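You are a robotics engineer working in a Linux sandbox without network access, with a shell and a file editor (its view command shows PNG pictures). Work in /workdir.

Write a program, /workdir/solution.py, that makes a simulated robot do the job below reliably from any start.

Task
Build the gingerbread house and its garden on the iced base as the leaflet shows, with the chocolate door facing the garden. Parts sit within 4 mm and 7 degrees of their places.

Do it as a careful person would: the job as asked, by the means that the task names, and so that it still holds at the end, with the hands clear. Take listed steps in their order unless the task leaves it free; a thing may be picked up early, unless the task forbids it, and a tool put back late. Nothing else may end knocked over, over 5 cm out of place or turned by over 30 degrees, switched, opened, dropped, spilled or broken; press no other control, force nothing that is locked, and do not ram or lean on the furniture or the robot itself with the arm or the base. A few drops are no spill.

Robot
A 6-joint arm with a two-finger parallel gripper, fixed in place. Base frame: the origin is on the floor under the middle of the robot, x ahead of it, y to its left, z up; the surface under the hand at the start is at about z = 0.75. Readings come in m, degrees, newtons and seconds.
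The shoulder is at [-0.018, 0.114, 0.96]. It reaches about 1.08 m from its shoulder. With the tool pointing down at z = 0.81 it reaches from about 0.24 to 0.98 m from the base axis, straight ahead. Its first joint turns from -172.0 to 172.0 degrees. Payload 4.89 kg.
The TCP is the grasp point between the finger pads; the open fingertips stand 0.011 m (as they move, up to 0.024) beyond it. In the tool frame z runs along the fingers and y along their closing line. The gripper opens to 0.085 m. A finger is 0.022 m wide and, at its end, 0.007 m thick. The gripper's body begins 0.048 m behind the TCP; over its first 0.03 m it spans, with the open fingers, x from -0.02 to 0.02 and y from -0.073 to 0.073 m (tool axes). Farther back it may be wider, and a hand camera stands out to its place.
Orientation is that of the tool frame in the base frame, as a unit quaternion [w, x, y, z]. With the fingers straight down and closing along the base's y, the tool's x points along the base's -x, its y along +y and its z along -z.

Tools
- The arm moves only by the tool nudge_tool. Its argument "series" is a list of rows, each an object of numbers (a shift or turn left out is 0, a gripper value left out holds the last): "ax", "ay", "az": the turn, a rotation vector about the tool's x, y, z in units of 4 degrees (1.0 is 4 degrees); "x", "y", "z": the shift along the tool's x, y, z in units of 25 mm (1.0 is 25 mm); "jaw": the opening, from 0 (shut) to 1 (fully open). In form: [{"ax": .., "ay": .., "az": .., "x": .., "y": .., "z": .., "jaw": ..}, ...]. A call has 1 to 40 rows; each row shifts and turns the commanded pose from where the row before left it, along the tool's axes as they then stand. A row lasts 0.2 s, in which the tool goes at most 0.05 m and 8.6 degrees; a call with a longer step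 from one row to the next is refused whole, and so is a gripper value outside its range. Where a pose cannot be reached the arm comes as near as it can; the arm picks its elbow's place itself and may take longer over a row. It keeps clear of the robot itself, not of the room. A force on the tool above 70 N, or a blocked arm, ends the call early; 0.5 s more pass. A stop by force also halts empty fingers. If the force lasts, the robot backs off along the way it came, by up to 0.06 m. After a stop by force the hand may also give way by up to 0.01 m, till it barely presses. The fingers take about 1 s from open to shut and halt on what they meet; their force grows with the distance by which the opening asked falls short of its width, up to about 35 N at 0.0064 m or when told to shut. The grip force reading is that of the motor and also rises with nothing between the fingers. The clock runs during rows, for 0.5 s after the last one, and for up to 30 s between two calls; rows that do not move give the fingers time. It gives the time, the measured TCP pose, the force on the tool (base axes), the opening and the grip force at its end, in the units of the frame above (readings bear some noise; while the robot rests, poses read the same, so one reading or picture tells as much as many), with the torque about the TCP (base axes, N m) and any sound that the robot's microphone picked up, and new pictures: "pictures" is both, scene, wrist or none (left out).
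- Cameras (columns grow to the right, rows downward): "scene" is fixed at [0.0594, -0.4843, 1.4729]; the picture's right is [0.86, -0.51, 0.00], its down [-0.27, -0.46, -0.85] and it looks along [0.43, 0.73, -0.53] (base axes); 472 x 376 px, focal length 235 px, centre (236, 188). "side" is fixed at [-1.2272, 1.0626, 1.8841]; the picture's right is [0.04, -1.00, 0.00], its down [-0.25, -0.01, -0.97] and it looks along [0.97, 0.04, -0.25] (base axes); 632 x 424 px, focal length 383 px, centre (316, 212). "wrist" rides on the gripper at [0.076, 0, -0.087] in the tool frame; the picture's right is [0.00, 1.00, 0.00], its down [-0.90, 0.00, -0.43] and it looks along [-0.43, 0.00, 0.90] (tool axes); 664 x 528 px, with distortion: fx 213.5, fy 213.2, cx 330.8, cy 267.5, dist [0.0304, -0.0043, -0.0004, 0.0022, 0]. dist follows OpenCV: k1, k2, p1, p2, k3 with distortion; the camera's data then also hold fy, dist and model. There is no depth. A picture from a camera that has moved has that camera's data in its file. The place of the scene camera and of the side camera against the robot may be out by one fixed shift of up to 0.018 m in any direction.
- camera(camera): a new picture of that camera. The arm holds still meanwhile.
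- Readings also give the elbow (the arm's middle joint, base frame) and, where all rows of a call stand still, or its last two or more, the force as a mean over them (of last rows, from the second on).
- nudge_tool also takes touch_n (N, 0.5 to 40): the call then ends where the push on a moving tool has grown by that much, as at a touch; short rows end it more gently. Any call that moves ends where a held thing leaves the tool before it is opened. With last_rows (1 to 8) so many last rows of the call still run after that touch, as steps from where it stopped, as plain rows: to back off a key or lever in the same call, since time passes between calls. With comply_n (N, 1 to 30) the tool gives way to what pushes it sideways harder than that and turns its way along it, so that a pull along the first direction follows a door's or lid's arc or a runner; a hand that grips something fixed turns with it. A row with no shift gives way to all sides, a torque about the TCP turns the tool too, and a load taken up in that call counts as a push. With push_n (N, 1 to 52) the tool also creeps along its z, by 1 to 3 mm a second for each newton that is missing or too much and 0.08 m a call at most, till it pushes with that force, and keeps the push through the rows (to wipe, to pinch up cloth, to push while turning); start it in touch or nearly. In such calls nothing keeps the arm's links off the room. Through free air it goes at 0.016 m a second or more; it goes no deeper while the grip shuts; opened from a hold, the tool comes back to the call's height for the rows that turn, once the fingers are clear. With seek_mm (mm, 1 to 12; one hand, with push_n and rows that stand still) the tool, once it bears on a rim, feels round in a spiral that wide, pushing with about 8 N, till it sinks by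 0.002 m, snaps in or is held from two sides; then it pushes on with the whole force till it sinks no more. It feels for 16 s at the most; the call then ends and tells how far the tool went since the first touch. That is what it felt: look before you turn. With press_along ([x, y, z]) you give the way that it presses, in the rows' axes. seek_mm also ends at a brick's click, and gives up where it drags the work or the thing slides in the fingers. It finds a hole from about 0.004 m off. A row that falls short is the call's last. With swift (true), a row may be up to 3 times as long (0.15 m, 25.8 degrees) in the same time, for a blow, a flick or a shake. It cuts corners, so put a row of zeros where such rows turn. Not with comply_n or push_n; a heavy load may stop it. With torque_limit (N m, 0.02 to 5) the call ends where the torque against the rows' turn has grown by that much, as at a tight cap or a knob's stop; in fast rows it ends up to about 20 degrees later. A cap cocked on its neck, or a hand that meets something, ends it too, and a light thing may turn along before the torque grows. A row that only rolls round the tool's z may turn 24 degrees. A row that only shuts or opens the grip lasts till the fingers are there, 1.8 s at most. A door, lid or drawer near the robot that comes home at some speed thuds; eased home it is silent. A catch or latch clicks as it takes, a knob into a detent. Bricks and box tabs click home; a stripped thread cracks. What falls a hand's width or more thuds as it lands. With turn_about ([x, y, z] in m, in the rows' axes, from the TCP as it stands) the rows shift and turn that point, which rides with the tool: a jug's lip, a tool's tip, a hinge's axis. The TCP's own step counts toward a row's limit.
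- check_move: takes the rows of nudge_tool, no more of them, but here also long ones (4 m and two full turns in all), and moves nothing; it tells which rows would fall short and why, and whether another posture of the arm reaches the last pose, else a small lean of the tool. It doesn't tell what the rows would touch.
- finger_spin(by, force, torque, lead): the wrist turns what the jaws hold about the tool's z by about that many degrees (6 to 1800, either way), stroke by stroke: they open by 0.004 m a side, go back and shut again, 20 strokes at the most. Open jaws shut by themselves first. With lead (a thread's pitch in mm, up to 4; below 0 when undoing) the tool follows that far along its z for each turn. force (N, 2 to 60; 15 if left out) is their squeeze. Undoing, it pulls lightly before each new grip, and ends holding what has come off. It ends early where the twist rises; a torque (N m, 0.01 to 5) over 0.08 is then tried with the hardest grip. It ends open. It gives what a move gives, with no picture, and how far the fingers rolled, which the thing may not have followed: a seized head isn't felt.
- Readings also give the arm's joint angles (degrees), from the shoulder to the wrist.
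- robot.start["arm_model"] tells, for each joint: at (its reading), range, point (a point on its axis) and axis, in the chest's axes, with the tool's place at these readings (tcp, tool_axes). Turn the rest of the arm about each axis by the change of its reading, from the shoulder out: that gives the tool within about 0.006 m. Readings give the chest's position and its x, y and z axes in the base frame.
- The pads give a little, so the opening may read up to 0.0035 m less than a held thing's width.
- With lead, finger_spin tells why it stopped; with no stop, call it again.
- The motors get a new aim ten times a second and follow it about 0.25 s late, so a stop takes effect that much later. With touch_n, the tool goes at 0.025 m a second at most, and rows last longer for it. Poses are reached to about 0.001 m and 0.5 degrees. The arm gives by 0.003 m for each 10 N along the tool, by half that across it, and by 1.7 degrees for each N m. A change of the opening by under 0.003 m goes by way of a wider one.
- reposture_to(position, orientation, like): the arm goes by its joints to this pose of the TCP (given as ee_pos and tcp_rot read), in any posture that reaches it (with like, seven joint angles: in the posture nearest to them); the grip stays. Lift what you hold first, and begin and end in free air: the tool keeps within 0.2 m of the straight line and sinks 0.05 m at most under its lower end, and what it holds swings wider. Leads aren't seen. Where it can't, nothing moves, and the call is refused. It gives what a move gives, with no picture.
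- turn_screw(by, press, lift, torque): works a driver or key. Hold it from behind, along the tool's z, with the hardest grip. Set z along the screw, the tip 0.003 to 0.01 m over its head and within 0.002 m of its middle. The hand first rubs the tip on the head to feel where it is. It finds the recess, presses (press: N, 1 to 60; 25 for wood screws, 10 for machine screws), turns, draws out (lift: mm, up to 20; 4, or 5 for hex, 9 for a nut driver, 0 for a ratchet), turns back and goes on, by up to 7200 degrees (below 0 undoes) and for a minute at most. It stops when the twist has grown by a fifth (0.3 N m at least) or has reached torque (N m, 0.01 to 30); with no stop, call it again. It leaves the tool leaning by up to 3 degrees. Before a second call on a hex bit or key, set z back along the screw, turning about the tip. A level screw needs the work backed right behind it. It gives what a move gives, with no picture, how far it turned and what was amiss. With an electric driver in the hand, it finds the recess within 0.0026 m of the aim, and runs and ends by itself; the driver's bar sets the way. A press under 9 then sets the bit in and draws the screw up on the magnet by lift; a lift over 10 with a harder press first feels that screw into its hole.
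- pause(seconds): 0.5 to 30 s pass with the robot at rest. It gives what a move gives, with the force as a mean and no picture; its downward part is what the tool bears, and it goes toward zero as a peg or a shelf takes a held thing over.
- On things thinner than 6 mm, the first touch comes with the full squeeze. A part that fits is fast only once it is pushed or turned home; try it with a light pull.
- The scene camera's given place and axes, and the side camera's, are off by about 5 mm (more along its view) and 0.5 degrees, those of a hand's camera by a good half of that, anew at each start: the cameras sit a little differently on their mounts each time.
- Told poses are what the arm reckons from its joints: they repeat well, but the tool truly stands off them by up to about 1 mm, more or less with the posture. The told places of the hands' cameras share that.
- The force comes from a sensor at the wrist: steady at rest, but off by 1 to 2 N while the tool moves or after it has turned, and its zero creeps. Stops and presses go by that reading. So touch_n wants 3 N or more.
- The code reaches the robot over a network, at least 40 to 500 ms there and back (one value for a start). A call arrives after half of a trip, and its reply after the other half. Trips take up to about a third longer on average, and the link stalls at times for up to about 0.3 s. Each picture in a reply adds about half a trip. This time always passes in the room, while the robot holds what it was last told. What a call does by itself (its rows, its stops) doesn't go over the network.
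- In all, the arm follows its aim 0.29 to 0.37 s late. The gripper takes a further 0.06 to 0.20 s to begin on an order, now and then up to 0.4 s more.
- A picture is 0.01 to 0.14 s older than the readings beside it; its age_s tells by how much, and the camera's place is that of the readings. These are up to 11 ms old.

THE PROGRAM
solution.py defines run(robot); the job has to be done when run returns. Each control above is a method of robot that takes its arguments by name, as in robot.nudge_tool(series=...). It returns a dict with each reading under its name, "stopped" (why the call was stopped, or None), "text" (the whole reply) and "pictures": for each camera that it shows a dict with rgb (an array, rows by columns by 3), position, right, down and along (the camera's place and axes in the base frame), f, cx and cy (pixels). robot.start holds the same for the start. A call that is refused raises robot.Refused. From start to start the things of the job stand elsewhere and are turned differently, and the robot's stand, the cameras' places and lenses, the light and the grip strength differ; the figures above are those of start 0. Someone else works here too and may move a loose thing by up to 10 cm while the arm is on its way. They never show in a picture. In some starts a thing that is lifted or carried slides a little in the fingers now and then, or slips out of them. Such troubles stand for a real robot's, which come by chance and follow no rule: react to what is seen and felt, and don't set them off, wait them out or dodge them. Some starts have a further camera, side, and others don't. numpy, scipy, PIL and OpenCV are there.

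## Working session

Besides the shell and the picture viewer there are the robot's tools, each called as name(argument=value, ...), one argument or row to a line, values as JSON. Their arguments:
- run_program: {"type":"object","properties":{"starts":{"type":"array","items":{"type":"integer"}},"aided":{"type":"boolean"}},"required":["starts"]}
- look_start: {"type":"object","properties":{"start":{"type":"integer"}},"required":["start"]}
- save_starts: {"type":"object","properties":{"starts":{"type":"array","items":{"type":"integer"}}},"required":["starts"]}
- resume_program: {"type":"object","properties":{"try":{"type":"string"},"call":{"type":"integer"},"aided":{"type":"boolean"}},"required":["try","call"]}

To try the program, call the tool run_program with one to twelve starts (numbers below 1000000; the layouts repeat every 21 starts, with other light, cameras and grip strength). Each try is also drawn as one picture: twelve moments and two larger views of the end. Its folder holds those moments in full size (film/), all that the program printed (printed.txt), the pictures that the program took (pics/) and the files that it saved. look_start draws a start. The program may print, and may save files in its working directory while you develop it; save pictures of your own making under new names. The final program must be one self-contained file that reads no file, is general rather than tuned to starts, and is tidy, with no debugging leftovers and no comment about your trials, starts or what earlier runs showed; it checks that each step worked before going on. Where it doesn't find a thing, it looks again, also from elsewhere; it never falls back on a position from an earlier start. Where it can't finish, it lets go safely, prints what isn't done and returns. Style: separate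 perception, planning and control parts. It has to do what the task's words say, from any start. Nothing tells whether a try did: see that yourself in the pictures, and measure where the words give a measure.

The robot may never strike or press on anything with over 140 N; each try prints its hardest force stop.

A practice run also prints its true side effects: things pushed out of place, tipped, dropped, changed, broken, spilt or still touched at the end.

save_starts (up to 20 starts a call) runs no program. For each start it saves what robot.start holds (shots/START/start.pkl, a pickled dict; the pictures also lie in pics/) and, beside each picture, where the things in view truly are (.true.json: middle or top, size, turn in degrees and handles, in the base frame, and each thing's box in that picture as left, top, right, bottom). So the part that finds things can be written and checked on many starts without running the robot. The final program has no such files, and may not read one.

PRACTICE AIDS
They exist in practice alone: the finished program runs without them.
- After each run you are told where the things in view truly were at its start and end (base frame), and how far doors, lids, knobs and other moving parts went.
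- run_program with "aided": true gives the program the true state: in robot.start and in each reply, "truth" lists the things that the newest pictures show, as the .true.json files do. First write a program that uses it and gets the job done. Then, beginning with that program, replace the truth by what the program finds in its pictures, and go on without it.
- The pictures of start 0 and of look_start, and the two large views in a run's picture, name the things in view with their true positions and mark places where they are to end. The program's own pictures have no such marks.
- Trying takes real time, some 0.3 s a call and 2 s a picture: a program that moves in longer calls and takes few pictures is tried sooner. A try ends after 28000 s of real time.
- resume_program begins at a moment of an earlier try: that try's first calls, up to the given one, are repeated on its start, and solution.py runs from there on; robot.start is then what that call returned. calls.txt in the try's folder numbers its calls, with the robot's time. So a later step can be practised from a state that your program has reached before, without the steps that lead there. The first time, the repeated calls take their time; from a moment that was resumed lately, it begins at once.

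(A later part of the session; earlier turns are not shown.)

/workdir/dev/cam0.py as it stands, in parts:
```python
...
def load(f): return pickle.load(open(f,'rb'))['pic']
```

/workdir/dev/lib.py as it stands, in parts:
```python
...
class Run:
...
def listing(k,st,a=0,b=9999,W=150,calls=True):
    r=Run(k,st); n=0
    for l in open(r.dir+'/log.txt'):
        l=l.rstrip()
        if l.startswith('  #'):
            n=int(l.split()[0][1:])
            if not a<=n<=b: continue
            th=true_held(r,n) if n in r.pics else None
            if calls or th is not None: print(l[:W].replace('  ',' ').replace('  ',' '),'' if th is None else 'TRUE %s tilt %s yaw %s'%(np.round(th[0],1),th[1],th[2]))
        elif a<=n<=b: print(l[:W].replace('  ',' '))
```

View /workdir/runs/020_start101/film.png

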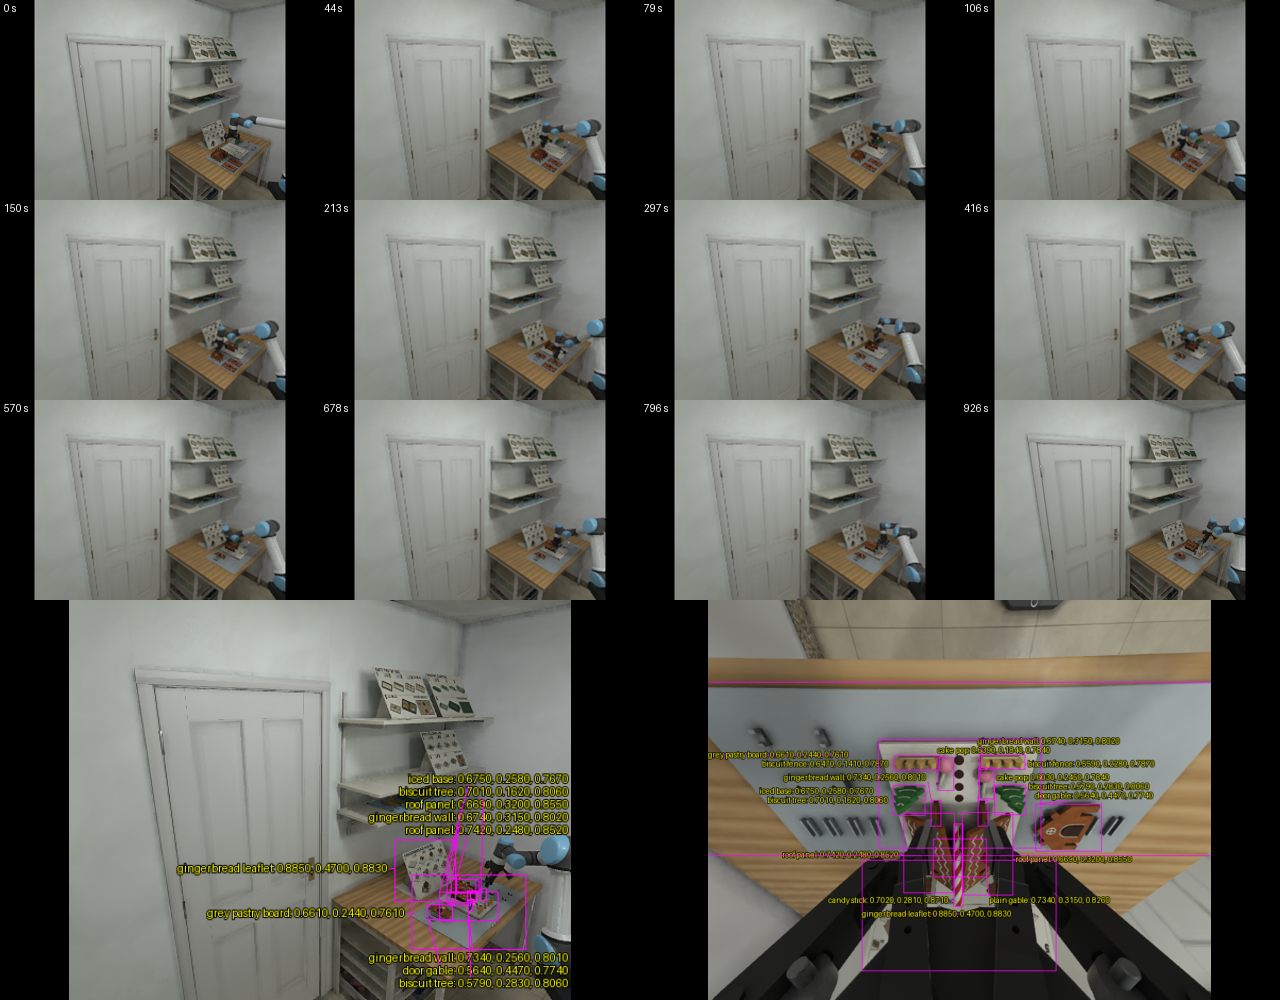

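```bash
cd /workdir/dev && cat > /tmp/t.py <<'E'
from lib import *
import re
def span(k,st,name):
    r=Run(k,st); n=0; out=[]; cur=None
    for l in open(r.dir+'/log.txt'):
        if l.startswith('  #'): n=int(l.split()[0][1:])
        if l.startswith('====='):
            if cur: out.append((cur,n)); cur=None
            if name in l: cur=n+1
    if cur: out.append((cur,n))
    return out
for st in (100,102):
    for a,b in span(20,st,'pop'):
        print('#####',st,a,b); listing(20,st,a,min(b,a+45),135)
E
python3 - < /tmp/t.py | grep -v "blocked" | awk '!/ n4 / || /PIC/' | cut -c1-170
cat >> lib.py <<'E'
def span(k,st,name):
    r=Run(k,st); n=0; out=[]; cur=None
    for l in open(r.dir+'/log.txt'):
        if l.startswith('  #'): n=int(l.split()[0][1:])
        if l.startswith('====='):
            if cur: out.append((cur,n)); cur=None
            if name in l: cur=n+1
    if cur: out.append((cur,n))
    return out
E
```

```text
##### 100 189 203
 #189 t436.4 n35 [173.61 -75.16 54.46] h-28 l44 F[-4.5, -8.9, 0.8] w0.0356 g0.0 PIC 
fit cake pop [165.57 -70.39 -5.10 49.75 59.61 -0.41] [ 0.11 0.47 0.25 -0.28 -0.20 -0.00] 1.0 opening 0.035
 #190 t438.1 n3 [175.17 -75.30 47.96] h-28 l44 F[-4.5, -8.4, 1.1] w0.0356 g0.0 
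 #191 t440.9 n10 [174.53 -74.81 9.76] h-28 l44 F[0.1, 0.2, -0.6] w0.0356 g0.1 touch_n=4 
 #192 t442.0 n1 [174.53 -74.81 9.86] h-28 l44 F[-0.1, 0.0, -0.3] w0.0227 g0.3 
 #193 t443.9 n6 [173.82 -75.09 24.96] h-28 l44 F[-0.4, 0.3, -1.2] w0.0227 g0.1 PIC TRUE [-11.20   2.10  11.00] tilt 79 yaw 49
  follow [ 0.04 0.00 0.04 -0.01 0.09 -0.00] 0.26 [-5.73 0.75 5.86 -2.82 -5.36 -0.61] 0.76
 #194 t452.6 n31 [-31.74 -77.36 85.16] h114 l32 F[4.9, 5.0, 0.7] w0.0227 g0.0 
 #195 t454.2 n4 [-30.89 -76.79 70.96] h114 l32 F[5.2, 5.6, 0.5] w0.0227 g0.2 PIC TRUE [  99.90 -159.20   43.90] tilt 79 yaw 49
  follow [ 0.10 -0.01 0.06 0.22 0.46 -0.02] 0.0 [ -1.87 -0.55  0.07  5.16 -16.52  7.44] 0.0
trouble: it slipped in the fingers
 #196 t457.2 n7 [-31.03 -76.65 90.96] h114 l32 F[4.5, 5.8, -0.3] w0.0227 g0.0 
 #197 t464.4 n31 [175.80 -75.94 37.66] h-28 l49 F[-0.5, 0.7, 0.0] w0.0227 g0.0 
  align 2 [ 0.24 -0.26 -0.44] 0.351
 #201 t471.8 n10 [177.22 -75.24 17.36] h-27 l49 F[-0.5, -0.5, 0.1] w0.0227 g0.1 touch_n=3 
 #202 t473.0 n1 [177.22 -75.24 17.46] h-28 l49 F[-0.1, -0.5, -0.1] w0.0316 g0.0 
 #203 t474.9 n6 [207.31 -90.14 46.76] h-28 l49 F[0.0, -0.3, -0.7] w0.0316 g0.0 PIC 
FAILED it would not go into its place
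===== cake pop
FAILED it would not go into its place
===== fence
FAILED it would not go into its place
===== fence
FAILED it would not go into its place
real time 934.991 cpu 76.852 3.13.15 (main, Aug 5 2026, 12:25:43) [GCC 15.3.0]
##### 100 204 203
##### 102 157 201
 #157 t382.2 n9 [ 154.71 109.49 56.24] h166 l0 F[-0.2, -0.4, 1.3] w0.0356 g0.0 PIC 
fit cake pop [153.84 109.31 -6.09 -4.58 -71.48  0.36] [ 0.16 -0.26 0.22 -0.79 0.30 -0.00] 0.954 opening 0.035
 #158 t384.2 n3 [ 153.93 109.28 50.34] h164 l1 F[-0.4, -0.2, 1.6] w0.0356 g0.1 
 #159 t387.0 n10 [ 153.93 109.28 11.14] h165 l1 F[0.1, 0.0, -0.3] w0.0356 g0.0 touch_n=4 
 #160 t388.4 n1 [ 153.93 109.28 11.14] h165 l1 F[0.1, 0.3, 0.0] w0.0227 g0.5 
 #161 t390.5 n6 [ 153.72 109.49 27.04] h165 l0 F[0.2, 0.0, -0.4] w0.0227 g0.3 PIC TRUE [ 1.30  1.40 -2.50] tilt 80 yaw -92
  follow [-0.10 0.02 -0.06 -0.28 -0.14 0.48] 0.81 [-0.32 0.32 0.26 0.08 -2.24 0.43] 0.88
 #162 t398.1 n26 [-202.64 -111.64 30.64] h-147 l10 F[0.3, 0.6, -2.4] w0.0227 g0.3 
  align 5 [-0.24 0.11 -0.43] 0.265
 #169 t410.7 n10 [-202.22 -111.50 10.84] h-147 l10 F[1.0, 0.4, 0.6] w0.0227 g0.6 touch_n=3 
 #170 t411.9 n1 [-202.22 -111.50 10.84] h-147 l10 F[1.2, 0.4, 0.4] w0.0308 g0.1 
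 #171 t413.9 n6 [-207.67 -117.65 55.54] h-147 l10 F[0.3, 0.9, -0.4] w0.0308 g0.1 PIC 
 #172 t419.3 n20 [-245.54 -69.12 89.64] h90 l10 F[-0.3, 0.5, 4.8] w0.04 g0.1 PIC 
 #173 t421.6 n5 [-154.68 -70.23 90.64] h90 l10 F[-0.5, 0.6, 5.3] w0.04 g0.0 PIC 
pop [-200.00 -110.00  -6.00] (array([-197.70, -107.39,  -5.91]), array([ 0.70, 0.68, -0.22])) 0.938
 #174 t428.9 n23 [-203.85 -113.41 54.54] h-135 l36 F[-0.5, 1.1, -3.6] w0.0347 g0.0 PIC 
fit cake pop [-197.81 -107.80  -5.86  54.14 -54.72  -0.26] [ 0.14 -0.18 0.37 -0.26 0.33 -0.00] 0.939 opening 0.035
 #175 t430.9 n3 [-203.78 -113.20 48.64] h-136 l36 F[-1.1, 1.0, -3.5] w0.0347 g0.1 
 #176 t433.7 n10 [-203.85 -112.85 9.84] h-136 l36 F[0.4, 0.9, -0.2] w0.0347 g0.0 touch_n=4 
 #177 t435.1 n1 [-203.85 -112.85 9.94] h-136 l36 F[0.5, 0.8, 0.1] w0.0232 g0.5 
 #178 t437.1 n6 [-203.21 -113.34 24.84] h-135 l36 F[0.7, 0.8, -0.6] w0.0232 g0.1 PIC TRUE [ 1.20  0.60  0.00] tilt 79 yaw -44
  follow [ 0.02 0.00 0.01 0.00 0.00 -0.02] 0.88 [-1.70 0.17 3.20 -0.30 1.65 -0.84] 0.95
 #179 t444.8 n27 [-23.51 -70.52 82.44] h134 l43 F[2.3, -0.2, 11.2] w0.0232 g0.5 
 #180 t446.4 n4 [-23.65 -70.52 67.44] h134 l43 F[2.3, -0.6, 10.9] w0.0232 g1.2 PIC TRUE [ 2.50  0.80 -2.60] tilt 1 yaw -129
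  follow [-0.18 -0.00 -0.14 0.04 -0.30 -0.03] 0.88 [-2.40 -0.05 -1.21 0.47 12.52 0.44] 0.9
  register [ 0.00 0.27 0.61 0.09 -0.07 -0.10] 208
 #181 t449.1 n5 [-22.24 -71.08 60.44] h135 l56 F[2.4, -0.5, 12.1] w0.0232 g0.4 
  align 2 [ 0.21 -0.01 0.39] 0.214
 #184 t455.6 n12 [-22.10 -72.07 46.14] h135 l56 F[-0.1, -0.3, 0.4] w0.0227 g0.1 PIC touch_n=5 TRUE [-5.60  0.00 -9.20] tilt 22 yaw -128
  follow [ 0.02 0.00 0.01 -0.00 0.02 -0.02] 0.4 [ -1.14  0.07 -9.88 -0.32 -21.40 -0.55] 0.93
  seated [ 6.36  5.81 10.19 -14.74 15.46  0.77] [-6.73 -6.85 13.63 -6.73 -6.85 13.63]
 #185 t458.4 n6 [-27.54 -65.49 57.74] h134 l34 F[-0.7, -0.1, -2.5] w0.0232 g0.3 PIC TRUE [ 2.40 -0.20 -2.30] tilt 1 yaw -128
  follow [ 0.02 -0.01 0.03 0.26 -0.12 -0.10] 0.88 [ 0.22 -0.06 -0.07 0.53 -0.74 -0.17] 0.88
  register [-0.07 0.08 0.51 0.08 -0.05 -0.05] 218
  align 1 [-0.03 -0.08 0.14] 0.081
 #188 t465.7 n12 [-28.32 -66.70 40.94] h134 l33 F[0.0, 0.1, -0.3] w0.0227 g0.1 PIC touch_n=5 TRUE [ -4.20   0.50 -11.00] tilt 0 yaw -127
  follow [ 0.05 -0.01 0.04 0.12 0.02 -0.03] 0.51 [ -6.71 -0.03 -8.95 -0.71 -10.16  0.15] 0.88
  seated [ 1.26 0.56 12.41 -7.41 6.87 0.15] [-4.70 -5.88 13.19 -4.70 -5.88 13.19]
 #189 t468.1 n4 [-27.40 -66.20 47.04] h134 l23 F[0.4, 0.3, -1.4] w0.0227 g0.8 PIC TRUE [ 4.40  0.40 -2.50] tilt 10 yaw -127
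  follow [-0.00 0.00 -0.02 0.08 0.11 -0.06] 0.86 [ 0.80 -0.04 -0.98 0.51 1.76 -0.24] 0.85
  register [-0.04 0.19 0.47 0.09 -0.04 -0.04] 218
  align 0 [-0.20 -0.19 -0.27] 0.276
 #191 t474.0 n12 [-28.74 -65.85 29.34] h134 l25 F[-0.4, -0.3, 0.5] w0.0227 g0.0 PIC touch_n=5 TRUE [-17.10  -3.20  19.40] tilt 79 yaw -142
  follow [ 0.03 -0.00 0.02 -0.00 -0.01 0.01] 0.17 [ 0.45 -0.22 -0.02 1.17 -1.21 1.93] 0.2
trouble: it slipped in the fingers
 #192 t476.9 n7 [-28.46 -65.85 49.34] h134 l25 F[-0.6, -0.1, 0.2] w0.0227 g0.1 
 #193 t483.6 n28 [-190.19 -99.77 23.54] h-137 l52 F[-1.5, 1.5, -10.3] w0.0227 g0.0 
  align 3 [ 0.06 -0.38 0.41] 0.388
 #198 t492.4 n10 [-190.19 -100.34 5.84] h-137 l52 F[0.4, -0.1, 0.8] w0.0227 g0.1 touch_n=3 stopped in row 9: the force on the tool 
 #199 t493.6 n1 [-190.19 -100.34 5.84] h-137 l52 F[0.1, 0.6, 0.3] w0.0308 g0.1 
 #200 t495.7 n6 [-215.45 -125.14 33.64] h-137 l52 F[0.1, 0.1, -0.3] w0.0308 g0.0 PIC 
 #201 t498.3 n6 [-203.99 -113.41 55.54] h-136 l36 F[1.3, -0.3, 1.4] w0.0347 g0.1 PIC 
fit cake pop [-198.31 -107.59  -5.98  54.14 -54.72  -0.26] [-0.47 0.23 0.18 -0.00 -0.00 -0.00] 0.0 opening 0.035
FAILED it was not found
===== cake pop
##### 102 202 215
 #202 t505.6 n25 [ 116.38 -147.74 55.04] h74 l36 F[0.0, -2.7, 9.4] w0.0347 g0.1 PIC 
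fit cake pop [ 115.70 -155.41  -5.50 -74.25  6.39  -1.24] [ 1.52 -0.35 -0.09 1.38 1.63 0.00] 0.951 opening 0.035
 #203 t507.6 n3 [ 118.15 -147.67 48.84] h73 l35 F[0.5, -2.8, 11.1] w0.0347 g0.1 
 #204 t510.4 n10 [ 118.65 -147.88 11.24] h73 l35 F[-0.3, -0.1, -0.5] w0.0347 g0.1 touch_n=4 
 #205 t511.8 n1 [ 118.65 -147.88 11.24] h73 l35 F[0.1, 0.0, -0.4] w0.0227 g0.6 
 #206 t513.6 n5 [ 118.22 -148.59 25.54] h73 l35 F[-0.1, 0.4, -1.1] w0.0227 g0.2 PIC TRUE [ 0.70 -0.10  0.80] tilt 76 yaw 177
  follow [-0.04 0.01 -0.01 -0.03 -0.13 -0.05] 0.83 [-1.58 0.21 2.14 -0.62 1.55 -1.80] 0.97
 #207 t519.3 n17 [ 41.05 -74.02 82.44] h92 l42 F[2.0, 1.4, 2.5] w0.0227 g0.0 
 #208 t521.0 n4 [ 40.62 -74.72 67.24] h92 l42 F[1.9, 1.8, 3.4] w0.0227 g0.0 PIC TRUE [ 36.70 -14.90   1.20] tilt 77 yaw -141
  follow [-0.00 -0.00 0.00 0.08 -0.01 -0.04] 0.14 [ -2.46 -0.23 -5.54 10.53 -14.18 -4.70] 0.0
trouble: it slipped in the fingers
 #209 t524.0 n7 [ 40.34 -74.72 87.74] h92 l42 F[1.7, 1.4, 3.3] w0.0227 g0.2 
 #210 t528.5 n17 [ 118.43 -148.23 33.24] h71 l33 F[-0.1, 0.9, -0.4] w0.0227 g0.1 
  align 0 [ 0.13 0.24 0.47] 0.273
 #212 t532.9 n10 [ 118.43 -148.09 13.74] h71 l33 F[-0.5, 0.1, 0.2] w0.0227 g0.1 touch_n=3 
 #213 t534.1 n1 [ 118.43 -148.09 13.74] h71 l33 F[-0.2, -0.2, 0.4] w0.0316 g0.0 
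 #214 t536.0 n6 [ 126.44 -124.55 51.74] h71 l33 F[0.3, -0.3, 0.1] w0.0316 g0.2 PIC 
 #215 t538.4 n3 [ 117.23 -147.46 55.04] h73 l36 F[0.4, -0.1, 0.0] w0.0356 g0.1 PIC 
fit cake pop [ 115.64 -155.40  -5.45 -74.52  6.37  -1.20] [-0.07 -0.04 0.02 -0.27 -0.03 -0.00] 0.0 opening 0.035
FAILED it was not found
===== fence
```

```bash
cd /workdir; ls shots | tr '\n' ' '; ls dev; python3 - <<'E'
import json,glob,os
for k in sorted(map(int,os.listdir('shots'))):
    seen={}
    for f in glob.glob(f'shots/{k}/pics/*.true.json'):
        t=json.load(open(f))
        t=t if isinstance(t,list) else t.get('things',t)
        for o in t:
            if 'pop' in o['name']: seen[tuple(round(x,3) for x in o['centre'])]=o.get('tilt')
    print(k,seen)
E
for k in 14 15 16 17 18 19; do for d in runs/0${k}_start*; do echo $d $(wc -l < $d/log.txt) $(grep -c "w0.02[0-4]" $d/log.txt); done; done
```

```text
0 1 10 11 12 13 14 15 16 17 18 19 2 3 4 5 6 7 8 9 build.sh
cam0.py
ctl0.py
fitbase.py
lib.py
mont.py
sum.sh
0 {(0.686, 0.091, 0.766): 79, (0.732, -0.011, 0.791): 0}
1 {(0.558, 0.193, 0.766): 79, (0.8, 0.317, 0.766): 79}
2 {(0.636, 0.109, 0.766): 79, (0.696, 0.025, 0.791): 0}
3 {(0.806, 0.336, 0.763): 70, (0.732, 0.131, 0.791): 0}
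4 {(0.655, 0.172, 0.773): 100, (0.428, 0.239, 0.761): 89}
5 {(0.676, 0.265, 0.766): 79, (0.533, 0.161, 0.766): 79}
6 {(0.583, 0.025, 0.766): 79, (0.517, 0.111, 0.766): 79}
7 {(0.645, 0.066, 0.766): 79, (0.713, 0.188, 0.766): 79}
8 {(0.578, -0.04, 0.764): 74}
9 {(0.699, 0.263, 0.766): 79, (0.476, 0.092, 0.766): 79}
10 {(0.653, 0.028, 0.766): 79, (0.582, -0.019, 0.766): 79}
11 {(0.375, 0.105, 0.766): 78}
12 {(0.724, 0.071, 0.766): 79, (0.595, 0.067, 0.762): 89}
13 {(0.628, 0.095, 0.772): 98, (0.618, 0.044, 0.766): 79}
14 {(0.387, 0.237, 0.766): 79, (0.541, 0.116, 0.766): 79}
15 {(0.488, 0.114, 0.761): 89, (0.582, 0.085, 0.766): 79}
16 {(0.67, 0.181, 0.766): 79, (0.563, 0.125, 0.765): 76}
17 {(0.746, 0.098, 0.766): 79, (0.838, 0.025, 0.791): 0}
18 {(0.42, 0.056, 0.765): 76, (0.662, 0.213, 0.766): 79}
19 {(0.594, 0.088, 0.766): 79, (0.537, 0.018, 0.766): 79}
runs/014_start0 70 0
runs/015_start0 292 49
runs/015_start1 282 42
runs/016_start0 62 6
runs/017_start0 263 11
runs/018_start0 291 12
runs/019_start2 196 19
runs/019_start25 206 30
```

```bash
cd /workdir; for d in runs/015_start0 runs/015_start1 runs/016_start0 runs/017_start0 runs/018_start0; do echo "## $d"; grep -n "pop\|w0.02[0-4]\|w0.01[7-9]" $d/log.txt | tail -32 | sed -E 's/F\[[^]]*\]//' | cut -c1-150; done
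```

```text
## runs/015_start0
184:  #123 t314.2 n4 [-70.07  39.11 114.30] h90 l37  w0.0216 g7.9 
186:  #124 t317.6 n12 [-62.51  39.33 104.20] h90 l37  w0.0216 g8.4 PIC touch_n=5
189:  #125 t320.6 n4 [-68.16  37.91 111.90] h91 l35  w0.0216 g7.8 PIC
192:  #126 t323.7 n4 [-66.33  37.77 111.50] h93 l35  w0.0216 g8.6 
193:  #127 t325.4 n4 [-67.10  37.84 111.90] h93 l35  w0.0216 g8.2 
194:  #128 t327.2 n4 [-66.54  36.71 111.20] h93 l35  w0.0216 g8.3 
195:  #129 t329.0 n4 [-67.38  36.85 111.80] h93 l35  w0.0216 g8.5 
196:  #130 t330.8 n4 [-66.54  37.84 111.10] h93 l35  w0.0216 g9.1 
197:  #131 t332.6 n4 [-67.31  37.77 111.80] h93 l35  w0.0216 g8.4 
198:  #132 t334.4 n4 [-65.97  36.85 111.30] h93 l35  w0.0216 g8.7 
199:  #133 t336.2 n4 [-66.96  37.56 111.70] h93 l35  w0.0216 g8.4 
201:  #134 t339.6 n12 [-59.33  38.42 102.30] h93 l36  w0.0216 g8.5 PIC touch_n=5
208:  #137 t350.5 n21 [ 250.35 -129.05   60.80] h0 l0  w0.0239 g0.1 PIC
210:  #138 t352.7 n3 [ 250.85 -130.11   53.90] h0 l0  w0.0239 g0.1 
211:  #139 t355.7 n10 [ 250.28 -129.97   16.30] h0 l0  w0.0239 g0.0  touch_n=4
225:  #147 t375.6 n1 [   0.14   39.54  132.20] h90 l0  w0.0195 g0.1 
226:  #148 t377.7 n6 [   0.14   39.68  177.10] h90 l0  w0.0195 g0.1 PIC
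229:  #149 t381.7 n9 [ 180.08   54.93  103.60] h90 l0  w0.0195 g0.0 PIC
231:  #150 t383.9 n3 [ 180.72   55.00   96.60] h90 l0  w0.0195 g0.0 
232:  #151 t386.8 n10 [ 180.23   54.79   58.30] h90 l0  w0.0195 g0.1  touch_n=4
250:  #161 t416.5 n19 [ 225.27   53.78  104.00] h90 l0  w0.0199 g0.0 PIC
252:  #162 t418.6 n3 [ 225.20   54.84   96.80] h90 l0  w0.0199 g0.1 
253:  #163 t421.6 n10 [ 224.77   55.54   57.80] h90 l0  w0.0199 g0.1  touch_n=4
271:===== cake pop
273:fit cake pop [165.44 -26.41  -5.02  61.68 -46.95   0.11] [ 1.47 -1.08  0.02  0.75  0.90  0.00] 0.975 opening 0.036
276:  #177 t458.1 n1 [166.03 -25.83  12.20] h53 l0  w0.0229 g0.7 
277:  #178 t460.3 n6 [165.53 -27.18  28.20] h53 l0  w0.0229 g0.8 PIC
278:   pop [-0.10 -0.13 18.21] [-49.10  -0.00  28.16] 0.954
279:  #179 t467.6 n25 [-200.31 -111.50   30.90] h90 l1  w0.0229 g0.7 PIC
280:  #180 t470.6 n9 [-200.59 -109.94   13.30] h90 l1  w0.0229 g0.7  touch_n=4
285:pop [-200.00 -110.00   -6.00] (array([-200.69, -110.36,   -5.70]), array([-0.01,  0.98, -0.20])) 0.933
287:fit cake pop [-200.87 -110.59   -5.70   77.52    0.90   -0.26] [-0.18 -0.04  0.22 -0.93 -0.32 -0.00] 0.951 opening 0.036
## runs/015_start1
166:  #109 t292.6 n4 [  70.10   40.92  114.28] h91 l38  w0.0215 g6.8 
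167:  #110 t294.7 n4 [  68.90   41.13  113.88] h91 l38  w0.0215 g6.3 
168:  #111 t296.6 n4 [  70.52   41.06  114.28] h91 l38  w0.0215 g6.7 
169:  #112 t298.5 n4 [  69.32   41.27  114.38] h91 l38  w0.0215 g6.9 
170:  #113 t300.4 n4 [  70.45   41.13  113.98] h91 l38  w0.0215 g6.6 
171:  #114 t302.3 n4 [  70.45   41.13  113.68] h91 l38  w0.0215 g6.8 
172:  #115 t304.1 n4 [  69.32   41.27  113.78] h91 l38  w0.0215 g6.4 
173:  #116 t306.0 n4 [  69.82   41.34  114.18] h91 l38  w0.0215 g6.7 
174:  #117 t307.9 n4 [  69.82   41.34  114.08] h91 l38  w0.0215 g6.7 
175:  #118 t309.8 n4 [  69.68   40.35  114.08] h91 l38  w0.0215 g6.6 
176:  #119 t311.7 n4 [  69.96   41.20  113.78] h91 l38  w0.0215 g6.6 
178:  #120 t315.2 n12 [  62.39   41.97  103.88] h91 l38  w0.0215 g6.1 PIC touch_n=5
189:  #126 t334.2 n1 [-320.00 -110.40   17.18] h90 l0  w0.0215 g7.3 
190:  #127 t334.2 c [-320.00 -110.40   17.18] h90 l0  w0.0215 g7.3 PIC taken
191:  #128 t336.8 n5 [-320.29 -110.41   31.58] h90 l0  w0.0215 g7.2 PIC
193:  #129 t343.5 n17 [-69.48  40.01 127.78] h90 l38  w0.022 g6.7 
194:  #130 t345.3 n4 [-68.77  39.87 112.68] h90 l38  w0.022 g6.9 PIC
197:  #131 t348.9 n4 [-67.71  40.08 111.38] h90 l38  w0.022 g7.3 
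198:  #132 t350.7 n4 [-67.43  39.94 109.88] h90 l38  w0.022 g6.8 
200:  #133 t354.0 n11 [-59.23  40.09  99.78] h90 l38  w0.0215 g7.3 PIC touch_n=5
207:  #136 t365.6 n21 [ 249.67 -129.23   60.18] h-0 l0  w0.0245 g0.1 PIC
209:  #137 t367.9 n3 [ 251.30 -129.16   54.08] h-0 l0  w0.0245 g0.0 
210:  #138 t371.0 n10 [ 251.15 -129.16   15.88] h-0 l0  w0.0245 g0.0  touch_n=4
229:  #151 t400.9 n1 [   0.10   39.83  131.18] h90 l0  w0.0205 g0.2 
230:  #152 t403.1 n6 [   0.03   40.04  176.08] h90 l0  w0.0205 g0.1 PIC
233:  #153 t407.1 n9 [ 180.03   54.73  103.68] h90 l0  w0.0205 g0.1 PIC
235:  #154 t409.5 n3 [ 180.18   55.01   95.58] h90 l0  w0.0205 g0.1 
236:  #155 t412.6 n10 [ 179.97   53.95   58.38] h90 l0  w0.0205 g0.1  touch_n=4
256:  #167 t445.8 n19 [ 225.43   54.79  103.68] h90 l0  w0.0195 g0.0 PIC
258:  #168 t448.0 n3 [ 225.36   54.72   96.68] h90 l0  w0.0195 g0.0 
259:  #169 t451.1 n10 [ 225.08   54.86   58.28] h90 l0  w0.0195 g0.1  touch_n=4
280:===== cake pop
## runs/016_start0
1:  #1 t53.5 n14 [ 180.44   55.28  103.30] h90 l0  w0.0204 g0.0 PIC
3:  #2 t55.8 n3 [ 179.16   55.28   96.90] h90 l0  w0.0204 g0.0 
4:  #3 t58.7 n10 [ 180.23   54.51   58.60] h90 l0  w0.0204 g0.1  touch_n=4
22:  #17 t86.4 n1 [ 180.08   54.51   57.70] h90 l0  w0.0199 g0.0 
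23:  #18 t88.2 n4 [ 180.01   54.29  118.10] h89 l0  w0.0199 g0.0 
24:  #19 t90.4 n4 [ 225.06   54.55  103.50] h90 l0  w0.0199 g0.1 PIC
26:  #20 t92.5 n3 [ 224.63   55.54   96.80] h90 l0  w0.0199 g0.1 
27:  #21 t95.5 n10 [ 225.27   55.05   57.80] h90 l0  w0.0199 g0.0  touch_n=4
28:  #22 t99.6 n9 [ 225.27   55.05   57.90] h90 l0  w0.0229 g0.1 
50:  #40 t164.3 n1 [ 225.27   55.05   57.70] h90 l0  w0.0204 g0.0 
51:  #41 t166.1 n4 [ 225.27   54.91  118.50] h90 l0  w0.0204 g0.1 
## runs/017_start0
25:  #24 t38.7 n1 [-180.19   54.48  105.80] h90 l0  w0.0195 g0.0 
27:  #26 t41.6 n1 [-180.19   54.48  105.80] h90 l0  w0.0195 g0.0 
29:  #28 t44.2 n1 [-180.19   54.48  105.80] h90 l0  w0.0204 g0.0 
61:  #58 t91.5 n1 [-180.19   54.48  105.80] h90 l0  w0.0204 g0.0 
62:  #59 t93.1 n3 [-179.55   55.97   99.70] h90 l0  w0.0204 g0.1 
63:  #60 t96.0 n10 [-180.40   55.97   61.20] h90 l0  w0.0204 g0.2  touch_n=4
64:  #61 t97.2 n1 [-180.40   55.97   61.20] h90 l0  w0.0204 g0.0 
66:  #63 t100.3 n1 [-180.40   55.97   61.20] h90 l0  w0.0195 g0.1 
68:  #65 t103.2 n1 [-180.40   55.97   61.20] h90 l0  w0.0195 g0.0 
70:  #67 t105.9 n1 [-180.40   55.97   61.20] h90 l0  w0.0199 g0.0 
72:  #69 t108.7 n1 [-180.40   55.97   61.20] h90 l0  w0.0199 g0.3 
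74:  #71 t111.6 n1 [-180.40   55.97   61.20] h90 l0  w0.0204 g0.0 
76:  #73 t114.9 n1 [-180.40   55.97   61.20] h90 l0  w0.0195 g0.0 
78:  #75 t117.6 n1 [-180.40   55.97   61.20] h90 l0  w0.0195 g0.1 
80:  #77 t120.5 n1 [-180.40   55.97   61.20] h90 l0  w0.0195 g0.1 
82:  #79 t123.4 n1 [-180.40   55.97   61.20] h90 l0  w0.0195 g0.0 
84:  #81 t126.1 n1 [-180.40   55.97   61.20] h90 l0  w0.0199 g0.1 
86:  #83 t129.2 n1 [-180.40   55.97   61.20] h90 l0  w0.0199 g0.1 
88:  #85 t132.1 n1 [-180.40   55.97   61.20] h90 l0  w0.0199 g0.1 
90:  #87 t135.3 n1 [-180.40   55.97   61.20] h90 l0  w0.0199 g0.0 
92:  #89 t138.2 n1 [-180.40   55.97   61.20] h90 l0  w0.0199 g0.0 
94:  #91 t141.2 n1 [-180.40   55.97   61.20] h90 l0  w0.0199 g0.0 
96:  #93 t144.3 n1 [-180.40   55.97   61.20] h90 l0  w0.0199 g0.1 
98:  #95 t147.0 n1 [-180.40   55.97   61.20] h90 l0  w0.0199 g0.1 
100:  #97 t149.7 n1 [-180.40   55.97   61.20] h90 l0  w0.0199 g0.1 
102:  #99 t152.6 n1 [-180.40   55.97   61.20] h90 l0  w0.0199 g0.1 
104:  #101 t155.8 n1 [-180.40   55.97   61.20] h90 l0  w0.0199 g0.1 
106:  #103 t158.9 n1 [-180.40   55.97   61.20] h90 l0  w0.0199 g0.0 
108:  #105 t162.0 n1 [-180.40   55.97   61.20] h90 l0  w0.0199 g0.1 
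110:  #107 t165.3 n1 [-180.40   55.97   61.20] h90 l0  w0.0199 g0.1 
261:  #253 t412.3 n1 [-180.61   55.90   61.20] h90 l0  w0.0199 g0.1 
262:  #254 t414.1 n4 [-180.68   55.83  121.80] h90 l0  w0.0199 g0.0 
## runs/018_start0
1:  #1 t3.1 n9 [-180.04   54.34  106.20] h90 l0  w0.0204 g0.0 PIC
42:  #37 t55.8 n1 [-180.04   54.34  106.30] h90 l0  w0.0208 g0.1 
43:  #38 t57.2 n1 [-180.04   54.34  106.30] h90 l0  w0.0248 g0.1 
44:  #39 t58.5 n1 [-180.04   54.34  106.30] h90 l0  w0.0208 g0.0 
45:  #40 t59.9 n1 [-180.04   54.34  106.30] h90 l0  w0.0248 g0.1 
46:  #41 t61.5 n1 [-180.04   54.34  106.30] h90 l0  w0.0208 g0.1 
47:  #42 t62.8 n1 [-180.04   54.34  106.30] h90 l0  w0.0248 g0.1 
48:  #43 t64.2 n1 [-180.04   54.34  106.30] h90 l0  w0.0208 g0.1 
49:  #44 t65.5 n1 [-180.04   54.34  106.30] h90 l0  w0.0248 g0.1 
50:  #45 t67.5 n1 [-180.04   54.34  106.30] h90 l0  w0.0208 g0.1 
51:  #46 t68.9 n1 [-180.04   54.34  106.30] h90 l0  w0.0248 g0.1 
52:  #47 t70.3 n1 [-180.04   54.34  106.30] h90 l0  w0.0208 g0.1 
88:  #80 t116.9 n1 [-180.04   54.34  106.30] h90 l0  w0.0199 g0.1 
89:  #81 t118.5 n3 [-180.47   56.60   99.20] h90 l0  w0.0199 g0.0 
90:  #82 t121.4 n10 [-180.26   55.83   61.80] h90 l0  w0.0199 g0.1  touch_n=4
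146:  #133 t193.5 n1 [-180.40   55.68   61.90] h90 l0  w0.0181 g0.0 
148:  #135 t196.6 n1 [-180.40   55.68   61.90] h90 l0  w0.0181 g0.0 
150:  #137 t199.5 n1 [-180.40   55.68   61.90] h90 l0  w0.0181 g0.1 
152:  #139 t202.5 n1 [-180.40   55.68   61.90] h90 l0  w0.0181 g0.1 
154:  #141 t205.6 n1 [-180.40   55.68   61.90] h90 l0  w0.0181 g0.0 
212:  #193 t279.8 n1 [-180.40   55.68   61.90] h90 l0  w0.0185 g0.1 
214:  #195 t282.7 n1 [-180.40   55.68   61.90] h90 l0  w0.0185 g0.1 
216:  #197 t285.8 n1 [-180.40   55.68   61.90] h90 l0  w0.0185 g0.1 
218:  #199 t288.8 n1 [-180.40   55.68   61.90] h90 l0  w0.0185 g0.0 
220:  #201 t292.1 n1 [-180.40   55.68   61.90] h90 l0  w0.0185 g0.3 
278:  #253 t366.5 n1 [-180.40   55.68   61.90] h90 l0  w0.0181 g0.1 
280:  #255 t369.5 n1 [-180.40   55.68   61.90] h90 l0  w0.0181 g0.1 
282:  #257 t372.4 n1 [-180.40   55.68   61.90] h90 l0  w0.0181 g0.2 
284:  #259 t375.4 n1 [-180.40   55.68   61.90] h90 l0  w0.0181 g0.1 
286:  #261 t378.7 n1 [-180.40   55.68   61.90] h90 l0  w0.0181 g0.0 
289:  #263 t381.6 n1 [-180.40   55.68   61.90] h90 l0  w0.0199 g0.1 
290:  #264 t383.4 n4 [-180.47   55.90  120.90] h90 l0  w0.0199 g0.1 
```

```bash
cd /workdir; grep -l "left the tool" runs/0[01]*/log.txt; for d in runs/015_start0 runs/019_start2 runs/019_start25; do echo "## $d"; awk '/===== cake pop/{f=1} /===== fence/{f=0} f' $d/log.txt | grep " n[12] \|left\|trouble\|heard" | sed -E 's/F\[[^]]*\]//; s/  +/ /g' | cut -c1-130 | head -24; done
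```

```text
runs/008_start0/log.txt
runs/009_start0/log.txt
runs/019_start2/log.txt
## runs/015_start0
 #177 t458.1 n1 [166.03 -25.83 12.20] h53 l0 w0.0229 g0.7 
 #181 t472.0 n1 [-200.38 -110.01 12.40] h90 l1 w0.0319 g0.0 
## runs/019_start2
## runs/019_start25
```

```bash
cd /workdir; for d in runs/019_start2 runs/019_start25; do echo "## $d"; grep -v "^   \|^fit" $d/log.txt | grep "w0.02[0-4]\|left\|w0.01[789]" | sed -E 's/F\[[^]]*\]//; s/  +/ /g; s/\[.*\] h/h/' | cut -c1-110 | tail -28; done; grep -n "def run" -A40 runs/019_start2/solution.py | sed -n '12,62p'
```

```text
## runs/019_start2
 #14 t47.2 n2 h60 l0 w0.0237 g0.3 
 #15 t48.9 n2 h60 l0 w0.0237 g0.0 
 #16 t50.4 n2 h60 l0 w0.0232 g0.6 
 #17 t52.1 n2 h60 l0 w0.0237 g0.5 
 #18 t53.8 n2 h60 l0 w0.0237 g0.0 
 #19 t55.7 n2 h60 l0 w0.0237 g0.4 
 #20 t57.4 n2 h60 l0 w0.0237 g0.1 
 #21 t59.1 n2 h60 l0 w0.0237 g0.1 
 #22 t60.6 n2 h60 l0 w0.0232 g0.8 
 #23 t62.5 n2 h60 l0 w0.0232 g0.6 
 #24 t64.0 n2 h60 l0 w0.0232 g0.2 
 #25 t65.7 n2 h60 l0 w0.0232 g0.0 
 #26 t67.2 n2 h60 l0 w0.0237 g0.6 
 #27 t69.1 n2 h60 l0 w0.0227 g1.0 
 #28 t71.2 n2 h60 l0 w0.0237 g0.2 
 #29 t72.7 n2 h60 l0 w0.0227 g0.5 
 #30 t75.0 n2 h60 l0 w0.0232 g0.7 
 #31 t76.5 n2 h60 l0 w0.0232 g0.7 
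 #32 t78.7 n2 h60 l0 w0.0227 g0.6 stopped in row 2: the held thing left the tool; the commanded pose is now th
cake pop 22.4 22.7/0.6 BROKE stopped in row 2: the held thing left the tool; the commanded pose is now the mea
 #35 t84.0 n7 h90 l0 w0.0195 g0.2 PIC
 #36 t85.8 n3 h90 l0 w0.0195 g0.1 
 #37 t88.5 n10 h90 l0 w0.0195 g0.1 touch_n=4
 #104 t197.4 n1 h90 l0 w0.0195 g0.1 
 #106 t200.7 n4 h90 l0 w0.0195 g0.0 PIC
 #107 t202.5 n3 h90 l0 w0.0195 g0.1 
 #108 t205.2 n10 h90 l0 w0.0195 g0.1 touch_n=4
 #175 t311.4 n1 h90 l0 w0.0195 g0.0 
## runs/019_start25
 #20 t59.0 n2 h61 l0 w0.0231 g0.4 
 #21 t60.6 n2 h61 l0 w0.0238 g0.2 
 #22 t62.2 n2 h61 l0 w0.0228 g0.2 
 #28 t75.3 n2 h91 l0 w0.0238 g0.0 
 #29 t76.9 n2 h91 l0 w0.0238 g0.0 
 #30 t78.4 n2 h91 l0 w0.0231 g0.0 
 #31 t80.0 n2 h91 l0 w0.0231 g0.3 
 #32 t82.2 n2 h91 l0 w0.0238 g0.1 
 #33 t84.0 n2 h91 l0 w0.0231 g0.1 
 #34 t85.6 n2 h91 l0 w0.0231 g0.2 
 #35 t87.2 n2 h91 l0 w0.0231 g0.1 
 #36 t88.7 n2 h91 l0 w0.0231 g0.1 
 #37 t90.7 n2 h91 l0 w0.0231 g0.1 
 #38 t92.3 n2 h91 l0 w0.0231 g0.0 
 #39 t93.8 n2 h91 l0 w0.0231 g0.1 
 #40 t95.4 n2 h91 l0 w0.0231 g0.0 
 #41 t97.0 n2 h91 l0 w0.0231 g0.0 
 #42 t98.6 n2 h91 l0 w0.0228 g0.1 
 #45 t105.3 n12 h90 l0 w0.0195 g0.1 PIC
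 #46 t107.1 n3 h90 l0 w0.0195 g0.1 
 #47 t109.9 n10 h90 l0 w0.0195 g0.1 touch_n=4
 #114 t222.8 n1 h90 l0 w0.0205 g0.1 
 #115 t224.4 n4 h90 l0 w0.0205 g0.1 PIC
 #116 t226.5 n4 h90 l0 w0.0205 g0.0 PIC
 #117 t228.3 n3 h90 l0 w0.0205 g0.0 
 #118 t231.1 n10 h90 l0 w0.0205 g0.1 touch_n=4
 #185 t344.8 n1 h90 l0 w0.0201 g0.1 
 #186 t346.4 n4 h90 l0 w0.0195 g0.1 PIC
1254-    J = lambda w, **k: {"jaw": float(w / 85), **k}
1255-    def series(tag, pres, ask, n):
1256-        res = []; bad = False
1257-        for k in range(n):
1258-            arm.nudge([J(pres[k % len(pres)]), J(ask)])
1259-            res.append(f"{arm.opening*1000:.1f}/{arm.reply['gripper_force']}")
1260-            bad = 'crash' in arm.reply['text'] or bool(arm.reply['stopped']) or (ask > 15 and arm.opening < 0.023 and arm.reply['gripper_force'] < 0.25)
1261-            if bad: res.append('BROKE ' + str(arm.reply['stopped'])); break
1262-        note(tag, ask, ' '.join(res))
1263-        return bad
1264-    for i in (9, 10, 7, 8):
1265-        part = job.parts[i]
1266-        try:
1267-            if i > 8:
1268-                grasp = min(((t, c) for t, c in grasps(POP, part.pose) if t[2, 2] < -0.99 and job.planner(part).room(t, 0.034) > 0), key=lambda x: x[1])[0]
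1269-                job.travel(HOVER @ grasp, 0.034, look=False)
1270-            else:
1271-                grasp = job.approach(part)
1272-        except (Trouble, ValueError) as e:
1273-            note('skip', e); continue
1274-        arm.move(shift(z=38 * MM) @ grasp); arm.move(grasp, stride=0.005, touch_n=4)
1275-        for ask, n in (((23.2, 8), (22.8, 10), (22.4, 10), (22.0, 10), (21.6, 10)) if i > 8 else ((7.5, 20), (7.3, 20), (7.1, 16), (6.9, 10))):
1276-            if series(part.kind.name, (29, 31.3, 29.6, 30.9) if i > 8 else (13, 15.3, 13.6, 14.9), ask, n): break
1277-        arm.grip(0.034 if i > 8 else 0.02); arm.move(shift(z=0.06) @ grasp, look=True)
1278-
1279-
1280-# ---- debug wrapper
1281-import pickle as _pk, time as _tm, traceback as _tb, sys as _sys
1282-np.set_printoptions(precision=2, suppress=True, floatmode='fixed', sign=' ', linewidth=200)
1283-_LOG = open("log.txt", "w")
1284-def note(*a):
1285-    print(*[round(float(x), 3) if isinstance(x, float) else x for x in a], file=_LOG, flush=True)
1286-def six(T): return np.r_[T[:3, 3] * 1000, rotvec(T)]
1287-class _Spy:
1288-    def __init__(s, robot):
1289-        s._r = robot; s.start = robot.start; s.Refused = robot.Refused; s.calls = []; s.n = 0; s.job = None
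1290-    def __getattr__(s, name):
1291-        f = getattr(s._r, name)
--
1314:def run(robot):
1315-    spy = _Spy(robot); t = _tm.time()
1316-    try: _run(spy)
1317-    except Exception:
1318-        note(_tb.format_exc()); raise
1319-    finally:
1320-        _pk.dump(spy.calls, open('calls.pkl', 'wb')); note('real time', _tm.time() - t, 'cpu', _tm.process_time(), _sys.version)
```

```bash
cd /workdir; cat runs/019_start2/printed.txt | head; grep -v "^   " runs/019_start2/log.txt | grep "^cake" | cut -c1-200;  grep -v "^   " runs/019_start25/log.txt | grep "^cake" | cut -c1-200; for d in runs/008_start0 runs/009_start0; do echo "## $d"; grep -B4 -A3 "left the tool" $d/log.txt | sed -E 's/F\[[^]]*\]//; s/  +/ /g' | cut -c1-150 | head -20; done; grep -c . runs/*/log.txt | head -20 | tr '\n' ' '
```

```text
cake pop 23.2 23.7/0.3 23.7/0.0 23.2/0.6 23.7/0.5 23.7/0.0 23.7/0.4 23.7/0.1 23.7/0.1
cake pop 22.8 23.2/0.8 23.2/0.6 23.2/0.2 23.2/0.0 23.7/0.6 22.7/1.0 23.7/0.2 22.7/0.5 23.2/0.7 23.2/0.7
cake pop 22.4 22.7/0.6 BROKE stopped in row 2: the held thing left the tool; the commanded pose is now the measured one
cake pop 23.2 23.8/0.4 23.8/0.3 23.8/0.2 23.8/0.4 23.1/0.4 23.1/0.7 23.1/0.4 23.8/0.2
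cake pop 22.8 22.8/0.2 BROKE None
cake pop 23.2 23.8/0.0 23.8/0.0 23.1/0.0 23.1/0.3 23.8/0.1 23.1/0.1 23.1/0.2 23.1/0.1
cake pop 22.8 23.1/0.1 23.1/0.1 23.1/0.0 23.1/0.1 23.1/0.0 23.1/0.0 22.8/0.1 BROKE None
## runs/008_start0
 #36 t84.6 nudge1 [279.65 -50.15 50.07] h90 w0.0309 g0.0 PIC mean force: [-0.34, -0.4, 0.79]
 #37 t86.4 nudge1 [279.65 -50.15 50.07] h90 w0.0225 g0.6 mean force: [-0.25, -0.42, 0.92]
 #38 t91.2 pause [279.65 -50.15 50.07] h90 w0.0225 g1.1 seconds=4 mean force: [-0.24, -0.49, 0.95]
 #39 t92.5 nudge1 [279.65 -50.15 50.07] h90 w0.0309 g0.1 PIC mean force: [-0.25, -0.54, 0.76]
 #40 t95.0 nudge1 [279.58 -50.07 50.47] h90 w0.0212 g0.0 mean force: [-0.39, -0.31, 0.95] stopped in row 1: the held thing left the tool; the commande
 #41 t99.8 pause [279.58 -50.07 50.47] h90 w0.0212 g0.0 seconds=4 mean force: [-0.43, -0.31, 0.72]
 #42 t101.2 nudge1 [279.58 -50.07 50.47] h90 w0.0313 g0.1 PIC mean force: [-0.56, -0.22, 0.73]
 #43 t102.9 nudge1 [279.58 -50.07 50.47] h90 w0.0212 g0.1 mean force: [-0.53, -0.24, 0.79]
## runs/009_start0
 #20 t39.8 nudge1 [280.30 -50.35 50.80] h90 w0.0225 g1.3 mean force: [-0.42, -0.54, 0.93]
 #21 t41.7 nudge5 [280.23 -50.28 56.90] h90 w0.0225 g0.9 PIC mean force: [-0.71, -0.43, 0.28]
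 #22 t43.9 nudge5 [280.30 -50.06 50.70] h90 w0.0225 g0.6 mean force: [-0.67, -0.47, 0.9]
 #23 t45.3 nudge1 [280.30 -50.06 50.70] h90 w0.0292 g0.0 PIC mean force: [-0.76, -0.48, 0.88]
 #24 t47.6 nudge1 [280.30 -50.06 51.00] h90 w0.0225 g0.1 mean force: [-0.63, -0.5, 1.18] stopped in row 1: the held thing left the tool; the commanded
 #25 t49.5 nudge5 [280.08 -50.28 57.10] h90 w0.0225 g0.2 PIC mean force: [-0.42, -0.3, 0.52]
 #26 t51.6 nudge5 [280.30 -50.20 51.00] h90 w0.0225 g0.1 mean force: [-0.45, -0.31, 1.14]
 #27 t53.0 nudge1 [280.30 -50.20 51.00] h90 w0.0292 g0.1 PIC mean force: [-0.58, -0.35, 1.22]
runs/007_start0/log.txt:156 runs/008_start0/log.txt:91 runs/009_start0/log.txt:38 runs/009_start17/log.txt:26 runs/009_start2/log.txt:30 runs/010_start0/log.txt:82 runs/011_start0/log.txt:45 runs/011_start1/log.txt:11 runs/011_start2/log.txt:45 runs/011_start3/log.txt:14 runs/012_start0/log.txt:74 runs/012_start1/log.txt:103 runs/014_start0/log.txt:70 runs/015_start0/log.txt:292 runs/015_start1/log.txt:282 runs/016_start0/log.txt:61 runs/017_start0/log.txt:263 runs/018_start0/log.txt:291 runs/019_start2/log.txt:196 runs/019_start25/log.txt:206 
```

```bash
cd /workdir; python3 - <<'E'
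import json,glob
t=json.load(open(glob.glob('shots/0/pics/*wrist.true.json')[0]))
t=t if isinstance(t,list) else t.get('things',t)
for o in t: print(o)
E
ls /workdir /workdir/*.png /tmp/*.png 2>/dev/null | tr '\n' ' '; ls runs | head -8
```

```text
{'name': 'gingerbread wall', 'centre': [0.481, 0.389, 0.794], 'size': [0.125, 0.008, 0.073], 'yaw': -135.0, 'tilt': 0, 'foot_top_z': [0.758, 0.831], 'box': [267, 201, 332, 268]}
{'name': 'door gable', 'centre': [0.413, 0.457, 0.808], 'size': [0.125, 0.011, 0.101], 'yaw': -135.0, 'tilt': 0, 'foot_top_z': [0.758, 0.859], 'box': [313, 154, 377, 223]}
{'name': 'roof panel', 'centre': [0.354, 0.283, 0.772], 'size': [0.092, 0.136, 0.028], 'yaw': 135.0, 'tilt': 0, 'foot_top_z': [0.758, 0.786], 'box': [171, 73, 286, 201]}
{'name': 'biscuit tree', 'centre': [0.735, 0.134, 0.799], 'size': [0.052, 0.008, 0.082], 'yaw': -135.0, 'tilt': 0, 'foot_top_z': [0.758, 0.84], 'box': [177, 335, 192, 356]}
{'name': 'biscuit fence', 'centre': [0.803, 0.067, 0.78], 'size': [0.06, 0.008, 0.045], 'yaw': -135.0, 'tilt': 0, 'foot_top_z': [0.758, 0.803], 'box': [155, 352, 170, 369]}
{'name': 'cake pop', 'centre': [0.686, 0.091, 0.766], 'size': [0.024, 0.024, 0.062], 'yaw': -84.0, 'tilt': 79, 'foot_top_z': [0.749, 0.784], 'box': [159, 311, 181, 332]}
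{'name': 'gingerbread wall', 'centre': [0.449, 0.421, 0.794], 'size': [0.125, 0.008, 0.073], 'yaw': -135.0, 'tilt': 0, 'foot_top_z': [0.758, 0.831], 'box': [286, 181, 353, 249]}
{'name': 'plain gable', 'centre': [0.378, 0.491, 0.808], 'size': [0.125, 0.008, 0.101], 'yaw': -135.0, 'tilt': 0, 'foot_top_z': [0.758, 0.859], 'box': [338, 121, 404, 199]}
{'name': 'roof panel', 'centre': [0.265, 0.371, 0.772], 'size': [0.092, 0.136, 0.028], 'yaw': 135.0, 'tilt': 0, 'foot_top_z': [0.758, 0.786], 'box': [218, -2, 345, 139]}
{'name': 'biscuit tree', 'centre': [0.767, 0.103, 0.799], 'size': [0.052, 0.008, 0.082], 'yaw': -135.0, 'tilt': 0, 'foot_top_z': [0.758, 0.84], 'box': [169, 347, 180, 363]}
{'name': 'biscuit fence', 'centre': [0.834, 0.035, 0.78], 'size': [0.06, 0.008, 0.045], 'yaw': -135.0, 'tilt': 0, 'foot_top_z': [0.758, 0.803], 'box': [145, 364, 157, 377]}
{'name': 'cake pop', 'centre': [0.732, -0.011, 0.791], 'size': [0.024, 0.024, 0.062], 'yaw': 135.0, 'tilt': 0, 'foot_top_z': [0.76, 0.822], 'box': [105, 339, 132, 361]}
{'name': 'candy stick', 'centre': [0.654, -0.046, 0.77], 'size': [0.012, 0.012, 0.13], 'yaw': 45.0, 'tilt': 90, 'foot_top_z': [0.764, 0.776], 'box': [81, 290, 115, 332]}
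{'name': 'iced base', 'centre': [0.569, 0.223, 0.767], 'size': [0.24, 0.25, 0.018], 'yaw': -45.0, 'tilt': 0, 'foot_top_z': [0.758, 0.776], 'box': [125, 174, 312, 335]}
{'name': 'gingerbread leaflet', 'centre': [0.763, 0.476, 0.883], 'size': [0.42, 0.193, 0.265], 'yaw': -41.0, 'tilt': 0, 'foot_top_z': [0.75, 1.015], 'box': [265, 258, 524, 475]}
{'name': 'grey pastry board', 'centre': [0.555, 0.209, 0.761], 'size': [0.76, 0.34, 0.022], 'yaw': -45.0, 'tilt': 0, 'foot_top_z': [0.75, 0.772], 'box': [48, -4, 434, 375]}
/tmp/a.png /tmp/b.png  /workdir: __pycache__ dev pics runs shots solution.py src start0 002_start20
003_start0
004_start0
005_start0
006_start0
007_start0
008_start0
009_start0
```

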